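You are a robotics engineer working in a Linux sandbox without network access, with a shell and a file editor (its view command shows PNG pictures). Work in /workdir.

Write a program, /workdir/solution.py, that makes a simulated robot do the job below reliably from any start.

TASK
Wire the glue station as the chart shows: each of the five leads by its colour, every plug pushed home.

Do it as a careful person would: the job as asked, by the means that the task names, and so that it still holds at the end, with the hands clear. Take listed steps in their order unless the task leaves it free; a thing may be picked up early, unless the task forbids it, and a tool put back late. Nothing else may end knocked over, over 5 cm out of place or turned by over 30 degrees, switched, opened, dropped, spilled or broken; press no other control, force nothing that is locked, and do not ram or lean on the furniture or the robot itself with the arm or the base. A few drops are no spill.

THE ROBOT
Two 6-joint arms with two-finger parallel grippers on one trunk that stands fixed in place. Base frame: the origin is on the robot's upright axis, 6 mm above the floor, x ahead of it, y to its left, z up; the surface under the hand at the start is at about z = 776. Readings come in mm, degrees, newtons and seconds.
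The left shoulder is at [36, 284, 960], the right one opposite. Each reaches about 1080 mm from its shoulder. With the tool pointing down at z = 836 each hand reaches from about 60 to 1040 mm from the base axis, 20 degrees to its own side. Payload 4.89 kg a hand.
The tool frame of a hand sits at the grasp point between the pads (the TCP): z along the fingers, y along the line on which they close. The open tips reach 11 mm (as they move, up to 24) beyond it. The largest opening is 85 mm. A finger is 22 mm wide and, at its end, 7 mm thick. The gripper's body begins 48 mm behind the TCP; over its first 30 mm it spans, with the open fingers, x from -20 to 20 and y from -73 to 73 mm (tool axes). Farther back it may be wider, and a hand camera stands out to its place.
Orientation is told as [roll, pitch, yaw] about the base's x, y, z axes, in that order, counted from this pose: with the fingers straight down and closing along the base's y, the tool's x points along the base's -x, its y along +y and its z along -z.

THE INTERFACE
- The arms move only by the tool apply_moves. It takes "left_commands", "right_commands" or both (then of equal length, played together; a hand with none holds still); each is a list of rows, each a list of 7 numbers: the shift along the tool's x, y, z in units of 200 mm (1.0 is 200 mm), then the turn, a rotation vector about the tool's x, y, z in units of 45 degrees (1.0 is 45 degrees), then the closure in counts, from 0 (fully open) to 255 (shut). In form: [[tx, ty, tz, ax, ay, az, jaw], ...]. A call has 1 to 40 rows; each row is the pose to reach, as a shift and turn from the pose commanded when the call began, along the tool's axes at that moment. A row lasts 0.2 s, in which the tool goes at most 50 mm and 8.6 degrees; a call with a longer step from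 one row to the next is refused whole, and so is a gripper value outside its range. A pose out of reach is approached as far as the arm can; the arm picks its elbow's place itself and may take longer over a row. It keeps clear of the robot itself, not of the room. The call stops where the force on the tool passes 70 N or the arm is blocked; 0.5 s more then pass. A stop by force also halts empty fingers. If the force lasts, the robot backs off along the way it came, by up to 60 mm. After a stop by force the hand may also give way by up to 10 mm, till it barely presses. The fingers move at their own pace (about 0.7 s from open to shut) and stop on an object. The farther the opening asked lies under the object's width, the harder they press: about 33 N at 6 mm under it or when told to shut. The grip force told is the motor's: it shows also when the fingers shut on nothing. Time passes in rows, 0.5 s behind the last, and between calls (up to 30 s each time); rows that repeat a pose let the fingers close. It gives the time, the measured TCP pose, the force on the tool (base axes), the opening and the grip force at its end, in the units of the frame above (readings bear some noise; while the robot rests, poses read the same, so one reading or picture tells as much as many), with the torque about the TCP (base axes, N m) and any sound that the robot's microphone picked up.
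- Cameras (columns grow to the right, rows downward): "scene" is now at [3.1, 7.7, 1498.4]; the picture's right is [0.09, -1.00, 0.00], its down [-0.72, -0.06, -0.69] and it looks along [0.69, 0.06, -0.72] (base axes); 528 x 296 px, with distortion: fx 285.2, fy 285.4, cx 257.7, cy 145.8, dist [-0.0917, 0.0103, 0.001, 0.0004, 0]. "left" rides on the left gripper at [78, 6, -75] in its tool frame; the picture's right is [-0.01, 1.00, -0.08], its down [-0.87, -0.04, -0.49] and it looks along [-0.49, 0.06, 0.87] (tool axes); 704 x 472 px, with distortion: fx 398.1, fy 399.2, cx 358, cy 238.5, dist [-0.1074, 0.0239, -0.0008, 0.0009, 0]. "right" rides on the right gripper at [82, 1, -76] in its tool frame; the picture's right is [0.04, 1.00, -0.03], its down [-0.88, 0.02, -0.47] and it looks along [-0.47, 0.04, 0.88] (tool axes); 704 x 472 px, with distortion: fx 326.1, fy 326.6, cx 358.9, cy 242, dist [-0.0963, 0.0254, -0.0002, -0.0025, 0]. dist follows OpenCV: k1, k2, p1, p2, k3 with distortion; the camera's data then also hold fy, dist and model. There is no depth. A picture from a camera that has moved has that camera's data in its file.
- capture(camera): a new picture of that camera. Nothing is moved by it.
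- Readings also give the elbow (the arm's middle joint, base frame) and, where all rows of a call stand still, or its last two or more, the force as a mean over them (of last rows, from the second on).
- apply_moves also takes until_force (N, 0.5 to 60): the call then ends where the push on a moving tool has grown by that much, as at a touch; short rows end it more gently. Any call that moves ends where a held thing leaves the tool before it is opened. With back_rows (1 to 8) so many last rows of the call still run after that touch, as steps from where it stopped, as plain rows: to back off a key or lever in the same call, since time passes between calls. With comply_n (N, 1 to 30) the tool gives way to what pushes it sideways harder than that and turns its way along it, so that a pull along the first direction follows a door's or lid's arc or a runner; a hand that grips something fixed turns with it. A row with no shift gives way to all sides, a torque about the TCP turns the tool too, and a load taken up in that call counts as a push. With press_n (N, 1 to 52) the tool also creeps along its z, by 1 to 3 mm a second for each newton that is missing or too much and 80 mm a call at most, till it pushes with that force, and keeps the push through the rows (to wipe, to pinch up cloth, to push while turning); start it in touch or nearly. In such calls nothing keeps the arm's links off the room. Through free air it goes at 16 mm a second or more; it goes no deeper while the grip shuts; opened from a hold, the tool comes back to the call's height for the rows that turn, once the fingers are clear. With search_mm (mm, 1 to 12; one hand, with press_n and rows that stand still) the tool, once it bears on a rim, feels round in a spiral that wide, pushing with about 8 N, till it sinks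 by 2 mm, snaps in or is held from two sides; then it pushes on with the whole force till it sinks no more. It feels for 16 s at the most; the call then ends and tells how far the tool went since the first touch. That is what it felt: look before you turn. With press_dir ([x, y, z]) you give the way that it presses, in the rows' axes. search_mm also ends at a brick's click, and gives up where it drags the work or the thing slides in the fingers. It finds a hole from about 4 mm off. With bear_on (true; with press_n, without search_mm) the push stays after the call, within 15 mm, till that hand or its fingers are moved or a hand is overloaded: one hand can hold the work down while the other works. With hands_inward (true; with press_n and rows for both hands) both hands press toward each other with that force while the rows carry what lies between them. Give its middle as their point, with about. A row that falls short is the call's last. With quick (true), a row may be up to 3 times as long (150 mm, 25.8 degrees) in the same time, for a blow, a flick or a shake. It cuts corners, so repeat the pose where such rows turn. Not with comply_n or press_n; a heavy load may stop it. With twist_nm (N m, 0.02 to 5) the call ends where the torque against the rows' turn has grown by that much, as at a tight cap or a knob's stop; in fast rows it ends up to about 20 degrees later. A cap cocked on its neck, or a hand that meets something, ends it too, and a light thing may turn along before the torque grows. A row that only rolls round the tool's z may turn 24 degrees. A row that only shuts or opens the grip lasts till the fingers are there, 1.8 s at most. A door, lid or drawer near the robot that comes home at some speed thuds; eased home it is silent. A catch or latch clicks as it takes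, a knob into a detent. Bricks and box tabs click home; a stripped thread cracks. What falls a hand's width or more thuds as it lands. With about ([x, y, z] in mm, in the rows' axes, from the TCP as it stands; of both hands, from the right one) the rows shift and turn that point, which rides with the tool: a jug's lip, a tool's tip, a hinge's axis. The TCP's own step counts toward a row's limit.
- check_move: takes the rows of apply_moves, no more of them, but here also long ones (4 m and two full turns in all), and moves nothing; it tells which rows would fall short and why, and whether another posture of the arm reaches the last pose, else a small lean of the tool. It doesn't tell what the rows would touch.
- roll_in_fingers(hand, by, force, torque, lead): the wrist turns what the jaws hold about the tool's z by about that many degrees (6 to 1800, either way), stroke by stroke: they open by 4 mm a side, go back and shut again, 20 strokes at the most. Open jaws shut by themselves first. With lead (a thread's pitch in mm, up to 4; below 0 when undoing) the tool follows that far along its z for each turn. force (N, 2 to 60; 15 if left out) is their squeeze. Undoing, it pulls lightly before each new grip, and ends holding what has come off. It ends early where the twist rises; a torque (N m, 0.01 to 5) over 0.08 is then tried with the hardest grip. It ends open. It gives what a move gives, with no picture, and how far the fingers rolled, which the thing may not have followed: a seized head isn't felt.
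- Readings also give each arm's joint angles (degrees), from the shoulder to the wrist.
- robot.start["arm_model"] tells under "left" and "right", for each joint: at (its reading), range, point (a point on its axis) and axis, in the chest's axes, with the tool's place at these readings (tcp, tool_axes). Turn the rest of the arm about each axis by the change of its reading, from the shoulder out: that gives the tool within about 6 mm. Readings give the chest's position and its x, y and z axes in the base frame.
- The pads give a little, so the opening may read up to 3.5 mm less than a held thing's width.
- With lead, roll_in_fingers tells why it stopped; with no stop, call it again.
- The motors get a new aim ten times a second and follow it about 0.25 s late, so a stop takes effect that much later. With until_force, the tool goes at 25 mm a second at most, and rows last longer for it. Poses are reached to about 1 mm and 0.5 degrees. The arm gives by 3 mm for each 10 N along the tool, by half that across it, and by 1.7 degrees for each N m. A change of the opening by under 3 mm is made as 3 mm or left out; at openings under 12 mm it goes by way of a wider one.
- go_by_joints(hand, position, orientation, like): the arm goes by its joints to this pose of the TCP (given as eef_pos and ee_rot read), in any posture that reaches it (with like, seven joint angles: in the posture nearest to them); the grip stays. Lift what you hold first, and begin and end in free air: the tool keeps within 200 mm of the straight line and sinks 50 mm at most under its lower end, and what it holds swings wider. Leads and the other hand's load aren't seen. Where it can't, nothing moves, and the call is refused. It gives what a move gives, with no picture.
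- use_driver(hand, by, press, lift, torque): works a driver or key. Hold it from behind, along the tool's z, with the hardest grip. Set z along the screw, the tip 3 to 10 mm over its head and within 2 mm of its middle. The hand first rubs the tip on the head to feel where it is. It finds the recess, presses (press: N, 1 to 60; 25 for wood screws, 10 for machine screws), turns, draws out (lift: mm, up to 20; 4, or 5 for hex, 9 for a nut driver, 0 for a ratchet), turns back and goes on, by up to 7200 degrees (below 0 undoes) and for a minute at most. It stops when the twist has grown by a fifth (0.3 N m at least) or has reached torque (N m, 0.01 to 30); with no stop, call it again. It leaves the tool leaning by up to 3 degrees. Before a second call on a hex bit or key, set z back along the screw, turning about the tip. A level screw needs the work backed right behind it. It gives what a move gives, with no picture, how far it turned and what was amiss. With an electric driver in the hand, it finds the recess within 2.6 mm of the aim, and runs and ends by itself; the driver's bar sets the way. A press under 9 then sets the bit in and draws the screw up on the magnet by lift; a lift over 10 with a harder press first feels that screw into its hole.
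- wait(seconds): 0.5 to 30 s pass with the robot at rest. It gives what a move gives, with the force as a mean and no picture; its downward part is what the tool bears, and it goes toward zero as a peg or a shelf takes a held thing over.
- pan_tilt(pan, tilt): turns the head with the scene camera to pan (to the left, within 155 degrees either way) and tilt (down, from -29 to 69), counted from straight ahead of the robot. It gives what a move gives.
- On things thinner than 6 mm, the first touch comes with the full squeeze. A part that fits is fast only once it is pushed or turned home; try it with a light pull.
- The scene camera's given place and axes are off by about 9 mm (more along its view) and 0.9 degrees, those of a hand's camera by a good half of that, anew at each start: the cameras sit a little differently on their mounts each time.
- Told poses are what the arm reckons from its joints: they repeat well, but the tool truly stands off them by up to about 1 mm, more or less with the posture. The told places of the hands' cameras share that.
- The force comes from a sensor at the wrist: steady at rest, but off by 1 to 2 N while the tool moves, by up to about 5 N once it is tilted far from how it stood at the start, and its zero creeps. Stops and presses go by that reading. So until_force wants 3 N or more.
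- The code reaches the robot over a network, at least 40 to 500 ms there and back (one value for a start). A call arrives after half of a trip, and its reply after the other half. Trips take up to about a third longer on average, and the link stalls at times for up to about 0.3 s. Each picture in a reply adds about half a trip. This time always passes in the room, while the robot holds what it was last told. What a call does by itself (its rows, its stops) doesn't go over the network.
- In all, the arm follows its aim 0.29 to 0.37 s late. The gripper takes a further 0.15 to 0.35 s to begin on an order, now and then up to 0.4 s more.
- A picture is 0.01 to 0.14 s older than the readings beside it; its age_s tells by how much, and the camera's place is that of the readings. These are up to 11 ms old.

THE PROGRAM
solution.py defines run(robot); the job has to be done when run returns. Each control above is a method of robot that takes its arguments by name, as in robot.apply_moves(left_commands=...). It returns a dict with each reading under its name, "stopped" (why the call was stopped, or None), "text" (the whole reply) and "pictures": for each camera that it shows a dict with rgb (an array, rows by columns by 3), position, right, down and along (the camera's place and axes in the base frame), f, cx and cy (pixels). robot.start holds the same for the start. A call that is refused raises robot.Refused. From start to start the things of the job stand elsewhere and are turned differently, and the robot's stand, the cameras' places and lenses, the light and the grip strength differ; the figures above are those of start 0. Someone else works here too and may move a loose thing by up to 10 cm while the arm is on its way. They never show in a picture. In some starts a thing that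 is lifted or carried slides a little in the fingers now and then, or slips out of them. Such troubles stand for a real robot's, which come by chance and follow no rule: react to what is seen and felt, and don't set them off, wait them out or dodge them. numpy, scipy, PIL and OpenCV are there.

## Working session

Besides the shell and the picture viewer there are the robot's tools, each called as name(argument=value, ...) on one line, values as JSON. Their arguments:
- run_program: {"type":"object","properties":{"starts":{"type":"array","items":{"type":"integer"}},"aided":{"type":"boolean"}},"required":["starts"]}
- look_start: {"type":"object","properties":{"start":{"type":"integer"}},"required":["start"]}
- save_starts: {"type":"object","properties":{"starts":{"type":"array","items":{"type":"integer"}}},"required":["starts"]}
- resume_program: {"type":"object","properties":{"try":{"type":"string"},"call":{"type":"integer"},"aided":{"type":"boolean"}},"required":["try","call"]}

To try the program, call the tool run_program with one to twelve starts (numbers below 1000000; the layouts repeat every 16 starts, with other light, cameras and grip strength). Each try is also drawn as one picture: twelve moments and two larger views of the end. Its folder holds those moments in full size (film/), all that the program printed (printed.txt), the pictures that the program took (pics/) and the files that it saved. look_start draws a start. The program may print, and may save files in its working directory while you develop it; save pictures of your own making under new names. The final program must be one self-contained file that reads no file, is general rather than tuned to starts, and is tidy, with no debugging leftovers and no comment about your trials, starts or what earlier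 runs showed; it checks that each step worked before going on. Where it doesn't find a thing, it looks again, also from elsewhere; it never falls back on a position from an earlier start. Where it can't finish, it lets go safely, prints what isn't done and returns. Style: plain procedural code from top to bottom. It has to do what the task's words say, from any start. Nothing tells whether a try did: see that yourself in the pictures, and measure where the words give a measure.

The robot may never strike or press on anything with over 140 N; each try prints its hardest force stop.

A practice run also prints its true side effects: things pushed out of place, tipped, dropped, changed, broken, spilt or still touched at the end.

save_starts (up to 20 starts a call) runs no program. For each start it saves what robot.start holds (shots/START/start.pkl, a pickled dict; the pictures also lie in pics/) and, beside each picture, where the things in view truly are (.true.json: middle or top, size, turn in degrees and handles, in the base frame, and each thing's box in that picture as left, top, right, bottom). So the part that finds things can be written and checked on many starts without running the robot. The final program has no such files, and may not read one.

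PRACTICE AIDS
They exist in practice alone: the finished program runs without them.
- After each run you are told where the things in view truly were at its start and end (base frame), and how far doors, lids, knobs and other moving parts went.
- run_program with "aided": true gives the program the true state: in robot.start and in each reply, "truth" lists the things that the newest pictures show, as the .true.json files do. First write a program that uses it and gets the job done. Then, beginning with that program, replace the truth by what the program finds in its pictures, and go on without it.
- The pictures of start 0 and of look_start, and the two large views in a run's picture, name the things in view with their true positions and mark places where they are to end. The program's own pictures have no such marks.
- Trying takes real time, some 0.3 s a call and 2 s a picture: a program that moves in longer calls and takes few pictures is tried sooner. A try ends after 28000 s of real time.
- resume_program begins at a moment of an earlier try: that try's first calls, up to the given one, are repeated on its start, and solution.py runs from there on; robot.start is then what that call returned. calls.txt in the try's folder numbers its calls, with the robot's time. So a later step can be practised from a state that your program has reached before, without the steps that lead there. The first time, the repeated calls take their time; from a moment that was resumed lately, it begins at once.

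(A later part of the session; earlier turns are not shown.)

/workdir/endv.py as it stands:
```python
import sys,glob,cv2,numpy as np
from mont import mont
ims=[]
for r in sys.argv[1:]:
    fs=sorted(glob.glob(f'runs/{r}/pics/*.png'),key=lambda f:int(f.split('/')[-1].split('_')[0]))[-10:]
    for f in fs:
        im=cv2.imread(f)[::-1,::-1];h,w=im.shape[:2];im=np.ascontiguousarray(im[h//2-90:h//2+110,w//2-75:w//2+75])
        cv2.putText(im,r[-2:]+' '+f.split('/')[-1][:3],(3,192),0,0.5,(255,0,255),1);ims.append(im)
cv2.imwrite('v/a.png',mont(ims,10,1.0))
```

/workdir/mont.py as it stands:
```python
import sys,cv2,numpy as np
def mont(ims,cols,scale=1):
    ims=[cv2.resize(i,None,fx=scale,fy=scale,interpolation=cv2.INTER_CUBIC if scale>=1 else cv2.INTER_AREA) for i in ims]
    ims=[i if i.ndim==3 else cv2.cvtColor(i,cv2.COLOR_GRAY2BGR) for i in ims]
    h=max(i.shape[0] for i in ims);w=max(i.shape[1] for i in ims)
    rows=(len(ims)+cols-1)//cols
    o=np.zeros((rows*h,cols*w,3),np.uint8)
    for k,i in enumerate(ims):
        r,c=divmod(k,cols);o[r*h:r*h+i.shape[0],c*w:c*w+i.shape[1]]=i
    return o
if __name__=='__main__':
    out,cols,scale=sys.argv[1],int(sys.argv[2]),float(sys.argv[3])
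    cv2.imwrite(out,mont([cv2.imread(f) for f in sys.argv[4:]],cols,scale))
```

View /workdir/v/w1.png

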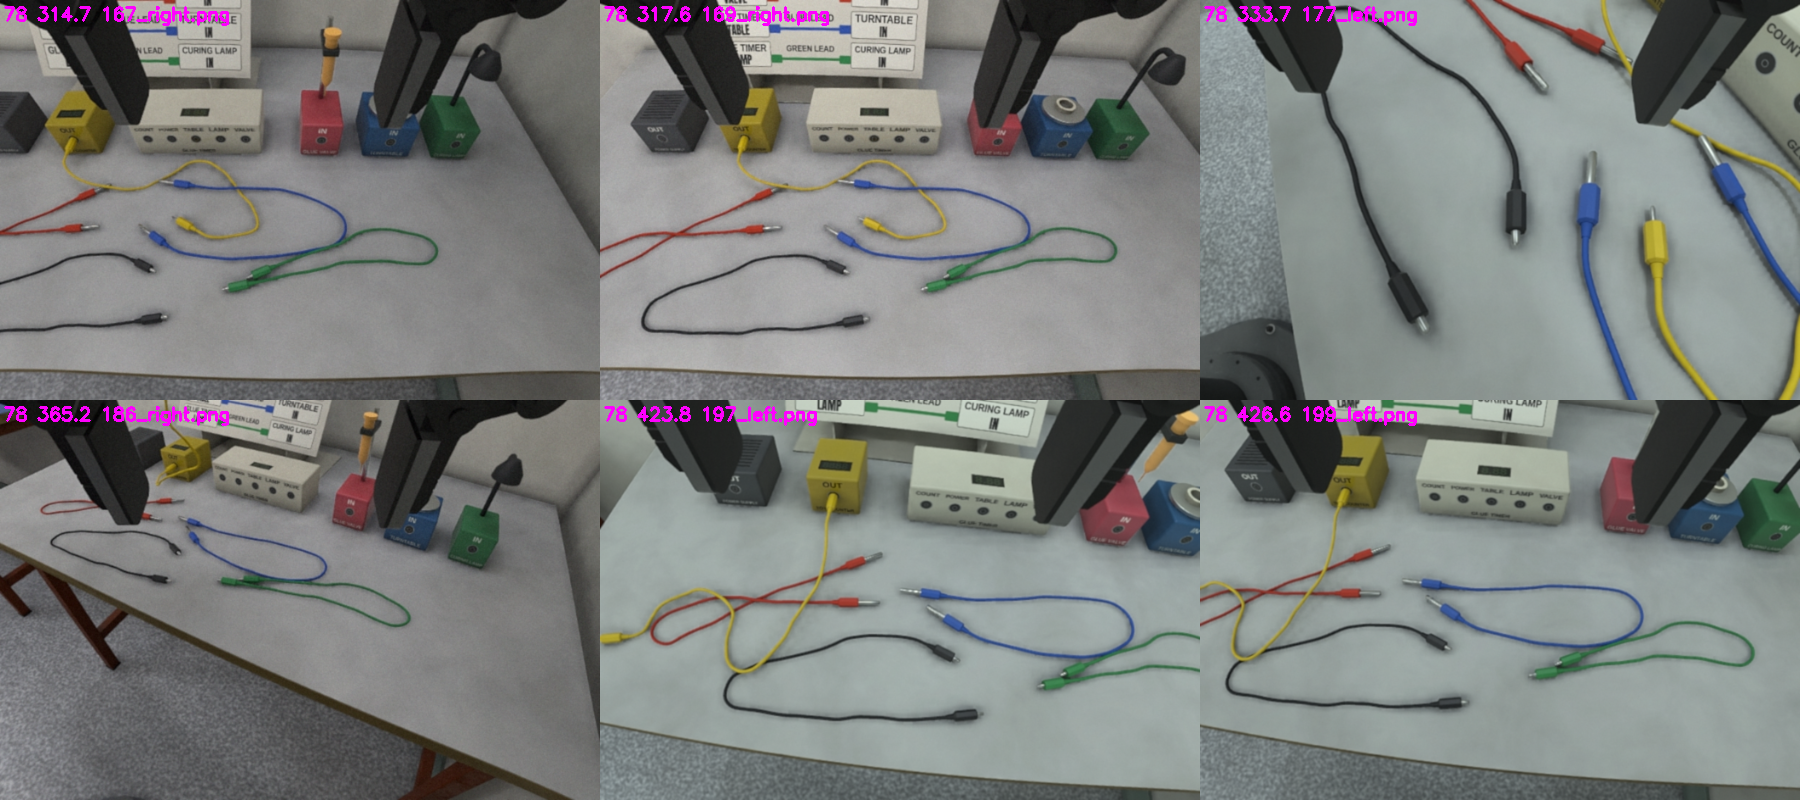

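View /workdir/v/w2.png

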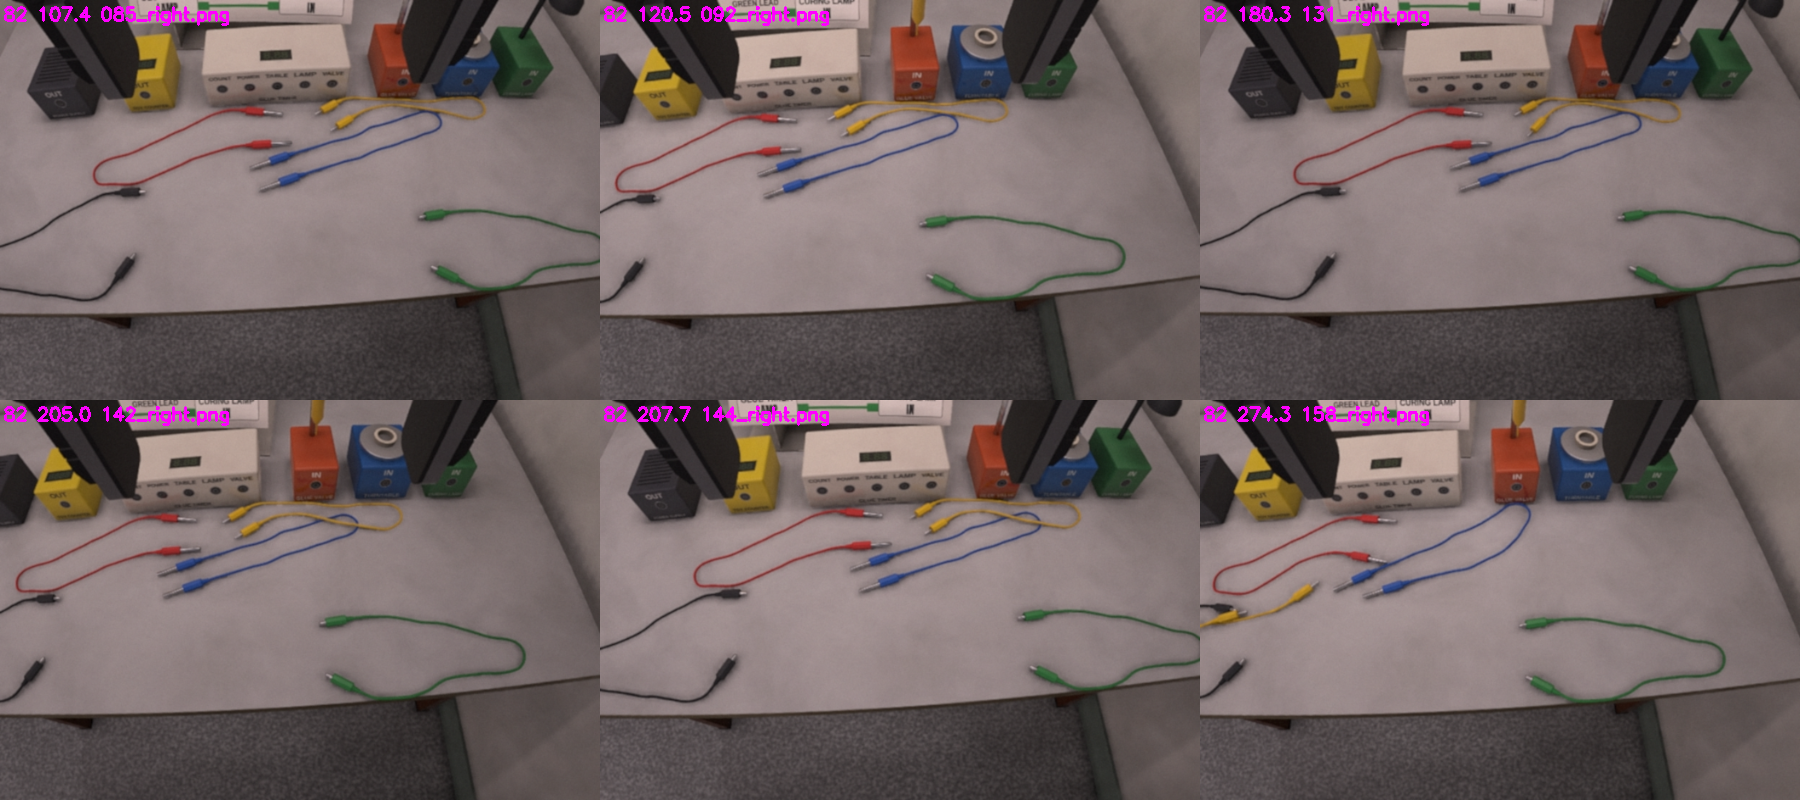

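View /workdir/v/w3.png

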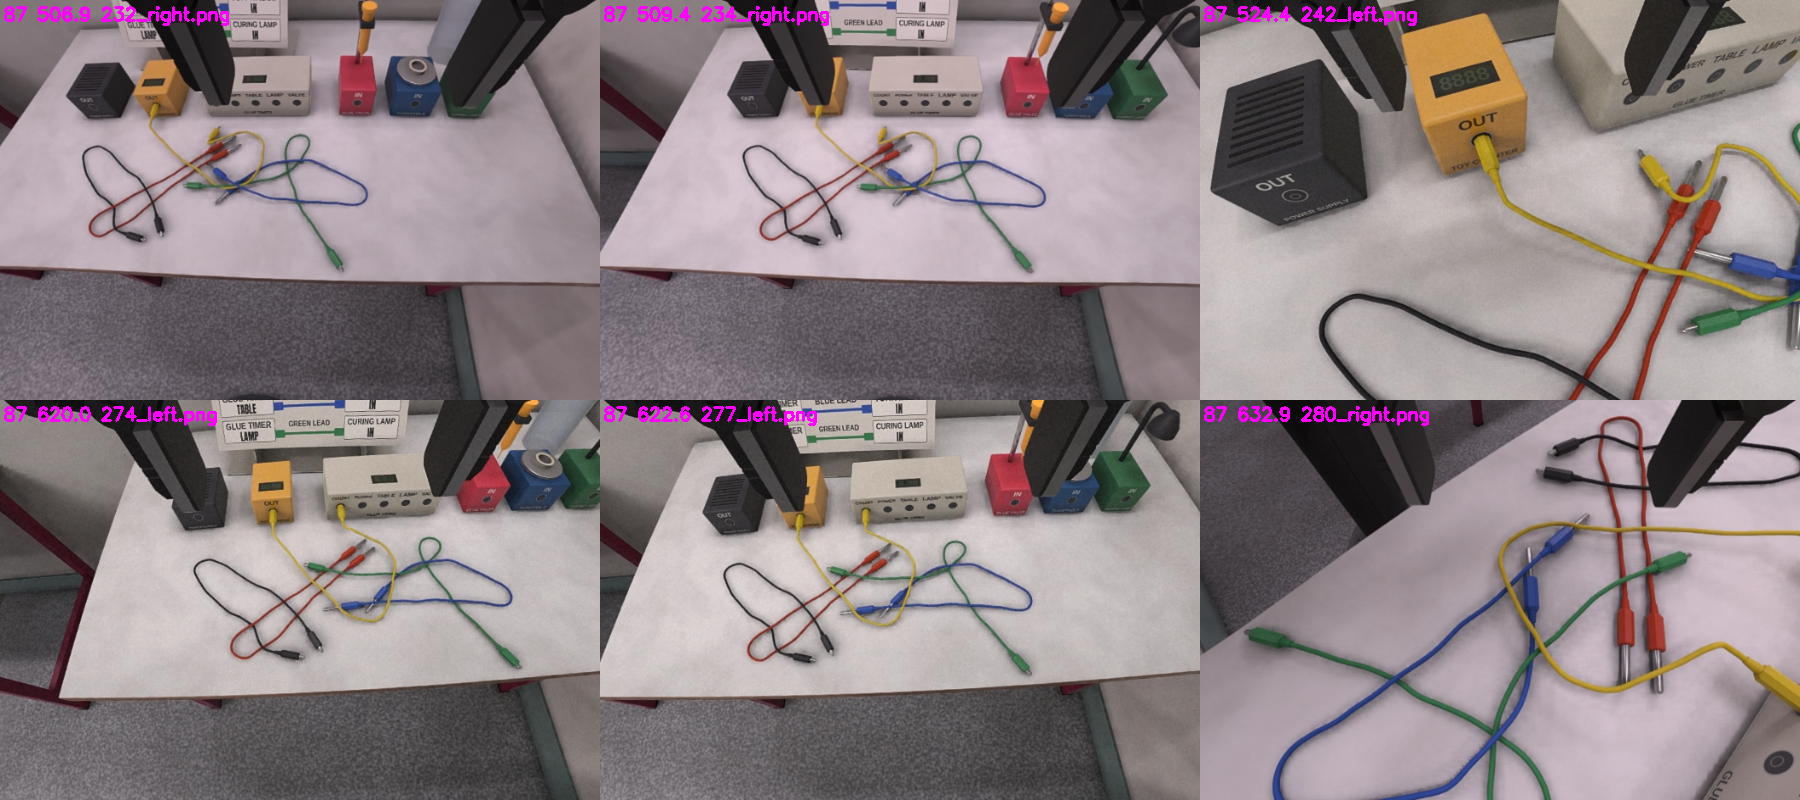

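run_program(starts=[89,90,91,92], aided=false)

```text
start 89: the program ran to its end; ended at 1222 s after 521 calls; force stops 0; side effects: none; picture: runs/033_start89/film.png
truly, at the start (base frame, mm): black lead middle [482.0, 285.0, 760.0]; black plug middle [476.0, 150.0, 764.0], turned -127.0 degrees; black plug middle [543.0, 138.0, 764.0], turned -126.0 degrees; yellow lead middle [755.0, -85.0, 760.0]; yellow plug middle [681.0, 11.0, 764.0], turned -104.0 degrees; yellow plug middle [739.0, 90.0, 764.0], turned 61.0 degrees; red lead middle [756.0, 295.0, 760.0]; red plug middle [666.0, 191.0, 764.0], turned -74.0 degrees; red plug middle [734.0, 125.0, 764.0], turned 121.0 degrees; blue lead middle [656.0, -203.0, 761.0]; blue plug middle [587.0, -48.0, 764.0], turned -152.0 degrees; blue plug middle [628.0, -35.0, 764.0], turned -166.0 degrees; green lead middle [603.0, -203.0, 761.0]; green plug middle [501.0, -70.0, 764.0], turned 118.0 degrees; green plug middle [539.0, -66.0, 764.0], turned 40.0 degrees
truly, at the end (base frame, mm): black lead middle [639.0, 298.0, 774.0]; black plug middle [774.0, 132.0, 799.0], turned -140.0 degrees; black plug middle [762.0, 462.0, 799.0], turned 167.0 degrees; yellow lead middle [683.0, 146.0, 775.0]; yellow plug middle [770.0, 307.0, 799.0], turned -73.0 degrees; yellow plug middle [775.0, 178.0, 800.0], turned 88.0 degrees; red lead middle [642.0, -41.0, 780.0]; red plug middle [793.0, -125.0, 800.0], turned 27.0 degrees; red plug middle [790.0, -6.0, 800.0], turned -79.0 degrees; blue lead middle [656.0, -86.0, 774.0]; blue plug middle [787.0, 86.0, 799.0], turned 45.0 degrees; blue plug middle [799.0, -244.0, 799.0], turned -62.0 degrees; green lead middle [698.0, -166.0, 783.0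]; green plug middle [777.0, 40.0, 799.0], turned 92.0 degrees; green plug middle [792.0, -362.0, 800.0], turned 99.0 degrees
Warning at 126 s: stopped in row 1 (right hand): the held thing left the tool; the commanded pose is now the measured one
Warning at 154 s: stopped in row 1 (right hand): the held thing left the tool; the commanded pose is now the measured one

start 90: the program ran to its end; ended at 1169 s after 441 calls; force stops 0; side effects: none; picture: runs/033_start90/film.png
truly, at the start (base frame, mm): black lead middle [669.0, 26.0, 699.0]; black plug middle [615.0, -124.0, 702.0], turned 72.0 degrees; black plug middle [682.0, -99.0, 702.0], turned -163.0 degrees; yellow lead middle [850.0, -237.0, 699.0]; yellow plug middle [762.0, -111.0, 702.0], turned 68.0 degrees; yellow plug middle [870.0, -108.0, 702.0], turned -136.0 degrees; red lead middle [811.0, 97.0, 699.0]; red plug middle [838.0, -64.0, 702.0], turned 60.0 degrees; red plug middle [873.0, -26.0, 702.0], turned -17.0 degrees; blue lead middle [750.0, -305.0, 699.0]; blue plug middle [719.0, -155.0, 702.0], turned -136.0 degrees; blue plug middle [757.0, -152.0, 702.0], turned -26.0 degrees; green lead middle [598.0, -506.0, 699.0]; green plug middle [626.0, -374.0, 702.0], turned -56.0 degrees; green plug middle [674.0, -390.0, 702.0], turned -167.0 degrees
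truly, at the end (base frame, mm): black lead middle [794.0, 83.0, 711.0]; black plug middle [895.0, -89.0, 734.0], turned 97.0 degrees; black plug middle [908.0, 213.0, 734.0], turned 57.0 degrees; yellow lead middle [772.0, 55.0, 716.0]; yellow plug middle [904.0, 72.0, 734.0], turned -77.0 degrees; yellow plug middle [899.0, -49.0, 734.0], turned 142.0 degrees; red lead middle [749.0, -264.0, 710.0]; red plug middle [893.0, -323.0, 734.0], turned 109.0 degrees; red plug middle [898.0, -213.0, 734.0], turned -154.0 degrees; blue lead middle [833.0, -309.0, 713.0]; blue plug middle [902.0, -131.0, 734.0], turned 55.0 degrees; blue plug middle [888.0, -431.0, 734.0], turned 89.0 degrees; green lead middle [785.0, -348.0, 712.0]; green plug middle [891.0, -171.0, 734.0], turned 56.0 degrees; green plug middle [875.0, -539.0, 734.0], turned -17.0 degrees
truly, parts that move: bench cleaner bottle trigger turns from 0 (shut) to 20 (open) degrees: -0 at the start, -0 to -0 on the way, -0 at the end

start 91: the program ran to its end; ended at 1135 s after 543 calls; force stops 0; side effects: none; picture: runs/033_start91/film.png
truly, at the start (base frame, mm): black lead middle [523.0, 320.0, 761.0]; black plug middle [572.0, 150.0, 763.0], turned -80.0 degrees; black plug middle [574.0, 252.0, 763.0], turned 100.0 degrees; yellow lead middle [753.0, -90.0, 761.0]; yellow plug middle [706.0, 30.0, 763.0], turned 173.0 degrees; yellow plug middle [762.0, 92.0, 763.0], turned -166.0 degrees; red lead middle [628.0, 426.0, 759.0]; red plug middle [639.0, 247.0, 763.0], turned 28.0 degrees; red plug middle [711.0, 288.0, 763.0], turned -129.0 degrees; blue lead middle [664.0, -87.0, 760.0]; blue plug middle [602.0, 72.0, 763.0], turned -40.0 degrees; blue plug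 middle [669.0, 85.0, 763.0], turned -9.0 degrees; green lead middle [618.0, -167.0, 759.0]; green plug middle [504.0, -54.0, 763.0], turned 50.0 degrees; green plug middle [537.0, -30.0, 763.0], turned -145.0 degrees; wiring chart middle [1015.0, 334.0, 923.0], turned -86.0 degrees
truly, at the end (base frame, mm): black lead middle [648.0, 373.0, 778.0]; black plug middle [758.0, 210.0, 794.0], turned -170.0 degrees; yellow lead middle [607.0, 306.0, 774.0]; yellow plug middle [742.0, 388.0, 795.0], turned 95.0 degrees; yellow plug middle [756.0, 252.0, 795.0], turned 96.0 degrees; red lead middle [623.0, 21.0, 771.0]; red plug middle [794.0, -40.0, 794.0], turned 116.0 degrees; red plug middle [782.0, 86.0, 795.0], turned 107.0 degrees; blue lead middle [736.0, 4.0, 769.0]; blue plug middle [773.0, 169.0, 795.0], turned -84.0 degrees; blue plug middle [805.0, -157.0, 795.0], turned 129.0 degrees; green lead middle [695.0, -96.0, 779.0]; green plug middle [766.0, 126.0, 794.0], turned 56.0 degrees; green plug middle [805.0, -275.0, 795.0], turned 121.0 degrees
truly, parts that move: bench cleaner bottle trigger turns from 0 (shut) to 20 (open) degrees: -0 at the start, -0 to -0 on the way, -0 at the end

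start 92: the program ran to its end; ended at 1507 s after 583 calls; force stops 0; side effects: none; picture: runs/033_start92/film.png
truly, at the start (base frame, mm): black lead middle [675.0, 226.0, 768.0]; black plug middle [577.0, 93.0, 767.0], turned 160.0 degrees; black plug middle [615.0, 101.0, 767.0], turned 124.0 degrees; yellow lead middle [729.0, -259.0, 763.0]; yellow plug middle [789.0, -93.0, 767.0], turned 120.0 degrees; yellow plug middle [831.0, -174.0, 767.0], turned -162.0 degrees; red lead middle [717.0, 295.0, 765.0]; red plug middle [773.0, 134.0, 767.0], turned -38.0 degrees; red plug middle [809.0, 155.0, 767.0], turned 25.0 degrees; blue lead middle [663.0, -138.0, 764.0]; blue plug middle [715.0, 24.0, 767.0], turned -27.0 degrees; blue plug middle [752.0, 6.0, 767.0], turned -25.0 degrees; green lead middle [590.0, -243.0, 765.0]; green plug middle [581.0, -66.0, 767.0], turned 7.0 degrees; green plug middle [588.0, -117.0, 767.0], turned 7.0 degrees
truly, at the end (base frame, mm): black lead middle [753.0, 245.0, 781.0]; black plug middle [826.0, 27.0, 801.0], turned 133.0 degrees; black plug middle [814.0, 359.0, 802.0], turned -63.0 degrees; yellow lead middle [699.0, 69.0, 774.0]; yellow plug middle [822.0, 204.0, 801.0], turned -60.0 degrees; yellow plug middle [826.0, 71.0, 801.0], turned -23.0 degrees; red lead middle [716.0, -127.0, 782.0]; red plug middle [840.0, -108.0, 801.0], turned -1.0 degrees; red plug middle [844.0, -230.0, 801.0], turned 102.0 degrees; blue lead middle [754.0, -250.0, 780.0]; blue plug middle [837.0, -18.0, 801.0], turned -88.0 degrees; blue plug middle [847.0, -349.0, 801.0], turned -88.0 degrees; green lead middle [746.0, -267.0, 778.0]; green plug middle [828.0, -64.0, 801.0], turned -114.0 degrees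; green plug middle [841.0, -468.0, 801.0], turned -102.0 degrees
truly, parts that move: bench cleaner bottle trigger turns from 0 (shut) to 20 (open) degrees: -0 at the start, -0 to -0 on the way, -0 at the end
```

```bash
cd /workdir && python endv.py 033_start89 033_start90 033_start91 033_start92 && cp v/a.png v/end_033.png && md5sum solution.py runs/032_start77/solution.py runs/033_start92/solution.py && grep -c "Not done" runs/03[23]_*/printed.txt; python - <<'E'
import glob,cv2,numpy as np
from mont import mont
r='runs/033_start89'
caps=[float(l.split()[1]) for l in open(f'{r}/calls.txt') if 'capture' in l]
fs=[f for f in sorted(glob.glob(f'{r}/pics/*.png'),key=lambda f:int(f.split('/')[-1].split('_')[0])) if '/000_' not in f]
k=np.searchsorted(caps,125);ims=[]
for i in range(k-1,k+5):
    im=cv2.resize(np.ascontiguousarray(cv2.imread(fs[i])[::-1,::-1]),(600,400))
    cv2.putText(im,f'{caps[i]} {fs[i].split("/")[-1]}',(3,20),0,0.6,(255,0,255),2);ims.append(im)
cv2.imwrite('v/w4.png',mont(ims,3,1.0))
E
```

```text
55b467bb30f08fc00778d6729a76675e  solution.py
55b467bb30f08fc00778d6729a76675e  runs/032_start77/solution.py
55b467bb30f08fc00778d6729a76675e  runs/033_start92/solution.py
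runs/032_start77/printed.txt:0
runs/032_start78/printed.txt:0
runs/032_start79/printed.txt:0
runs/032_start80/printed.txt:0
runs/032_start81/printed.txt:0
runs/032_start82/printed.txt:0
runs/032_start83/printed.txt:0
runs/032_start84/printed.txt:0
runs/032_start85/printed.txt:0
runs/032_start86/printed.txt:0
runs/032_start87/printed.txt:0
runs/032_start88/printed.txt:0
runs/033_start89/printed.txt:0
runs/033_start90/printed.txt:0
runs/033_start91/printed.txt:0
runs/033_start92/printed.txt:0
```

View /workdir/v/end_033.png

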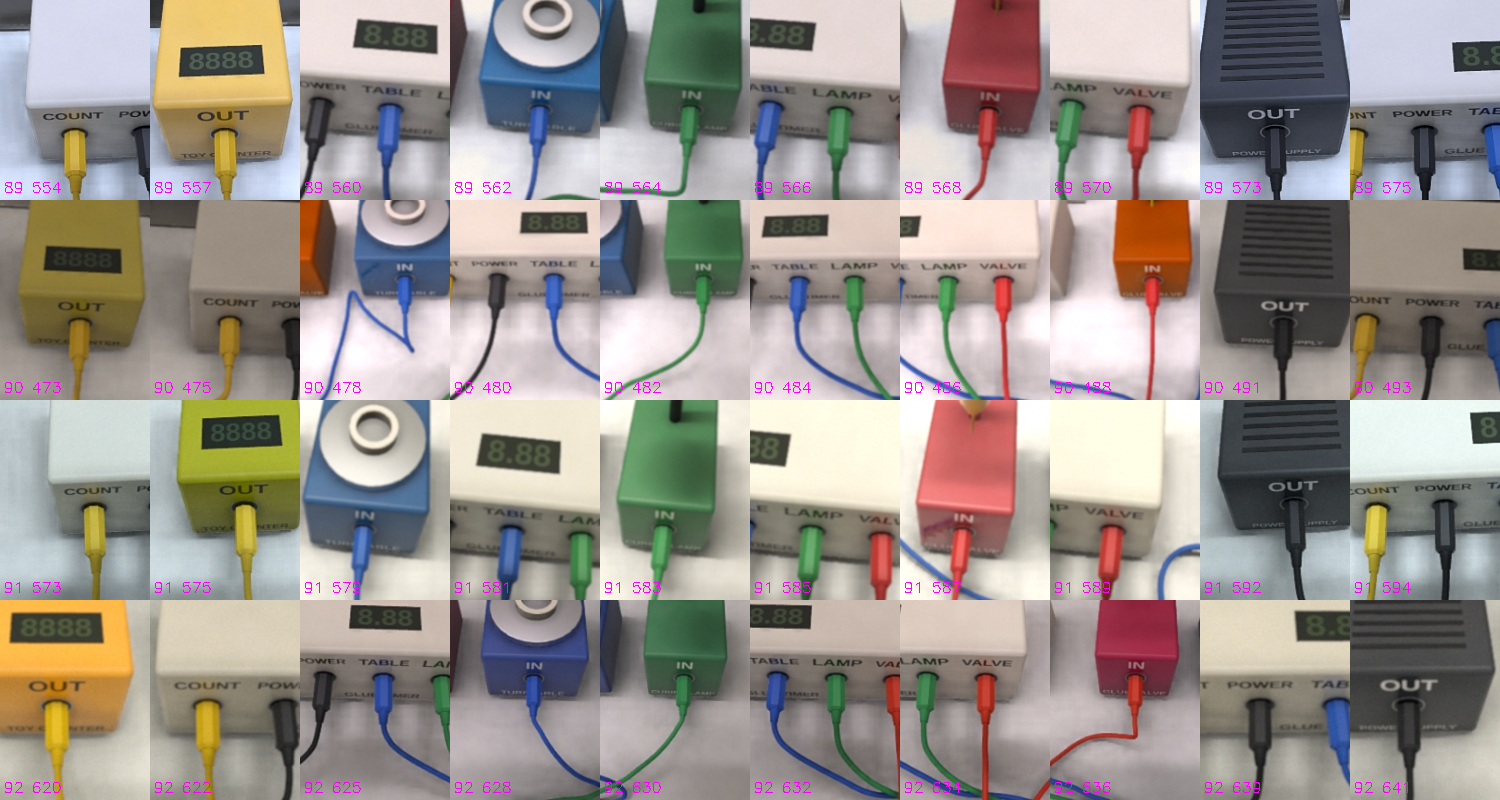

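View /workdir/v/w4.png

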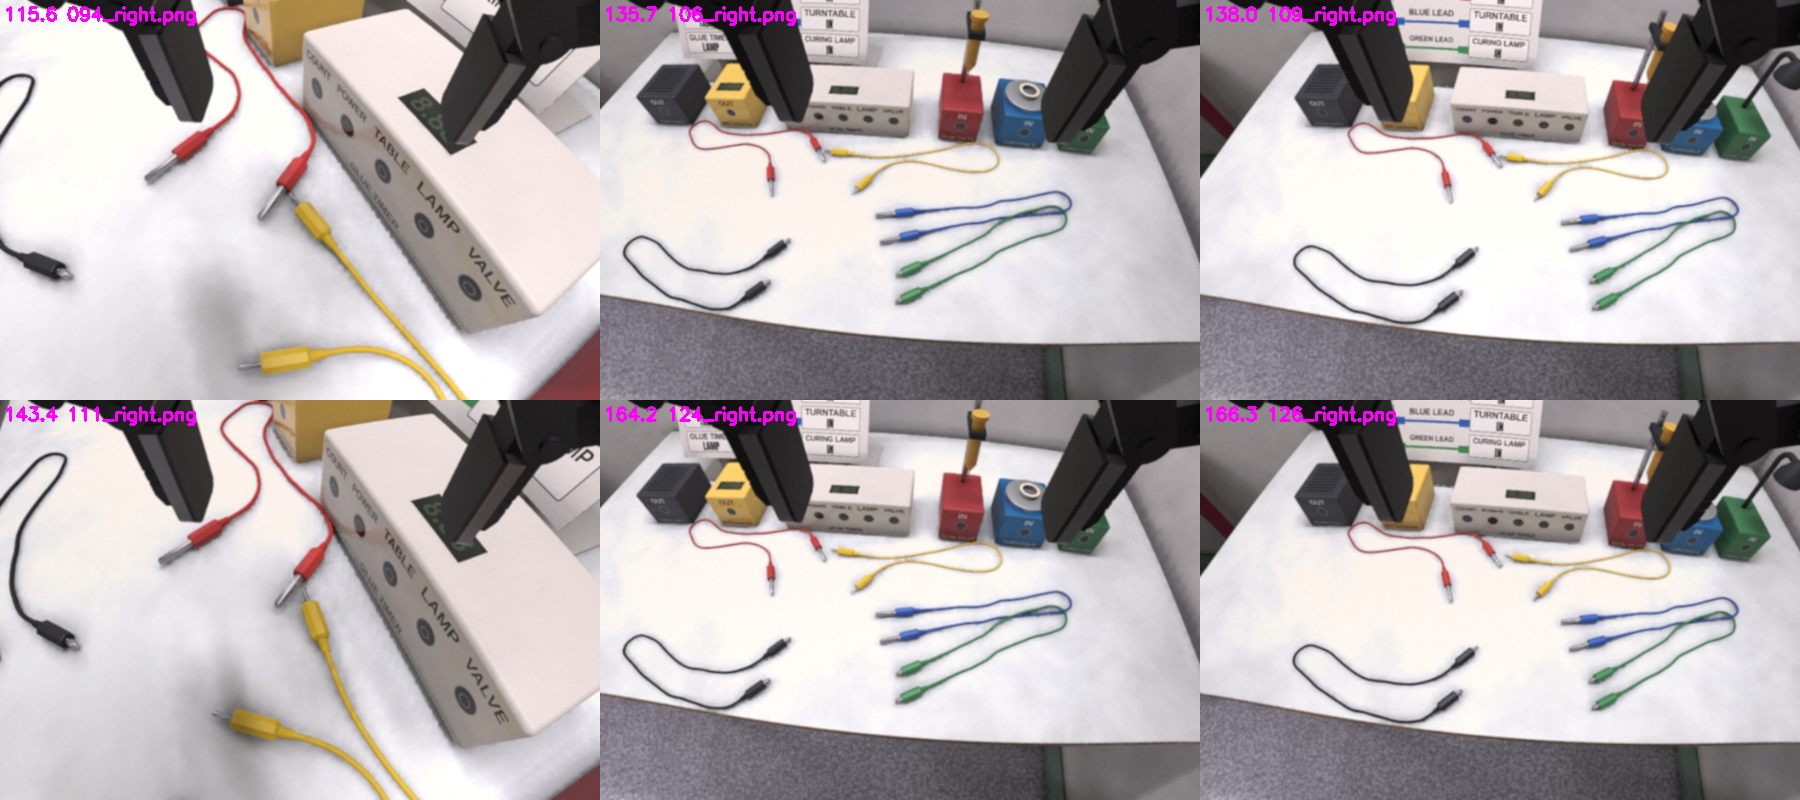

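View /workdir/runs/033_start92/film.png

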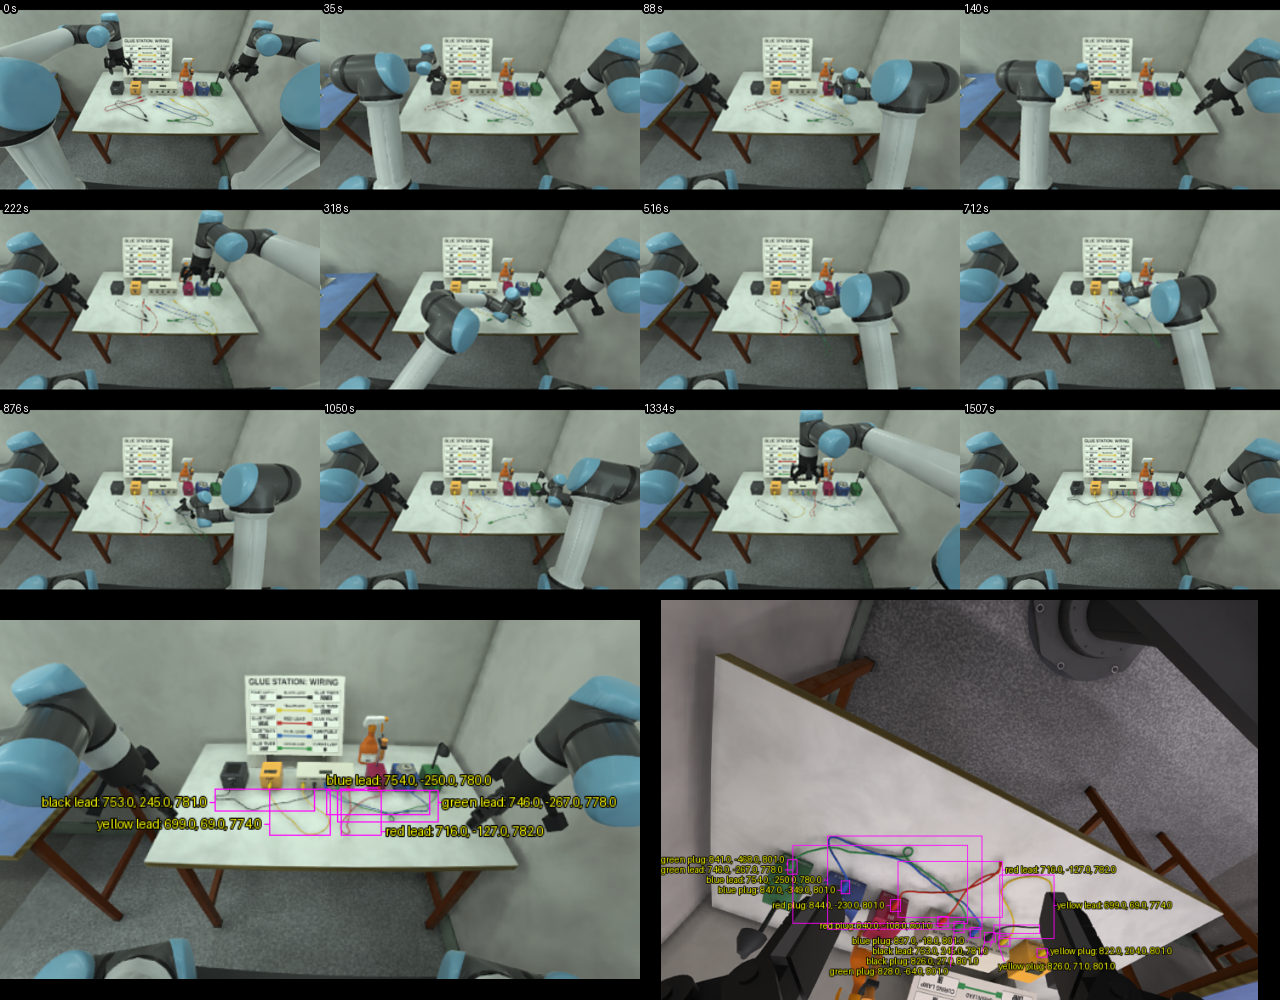

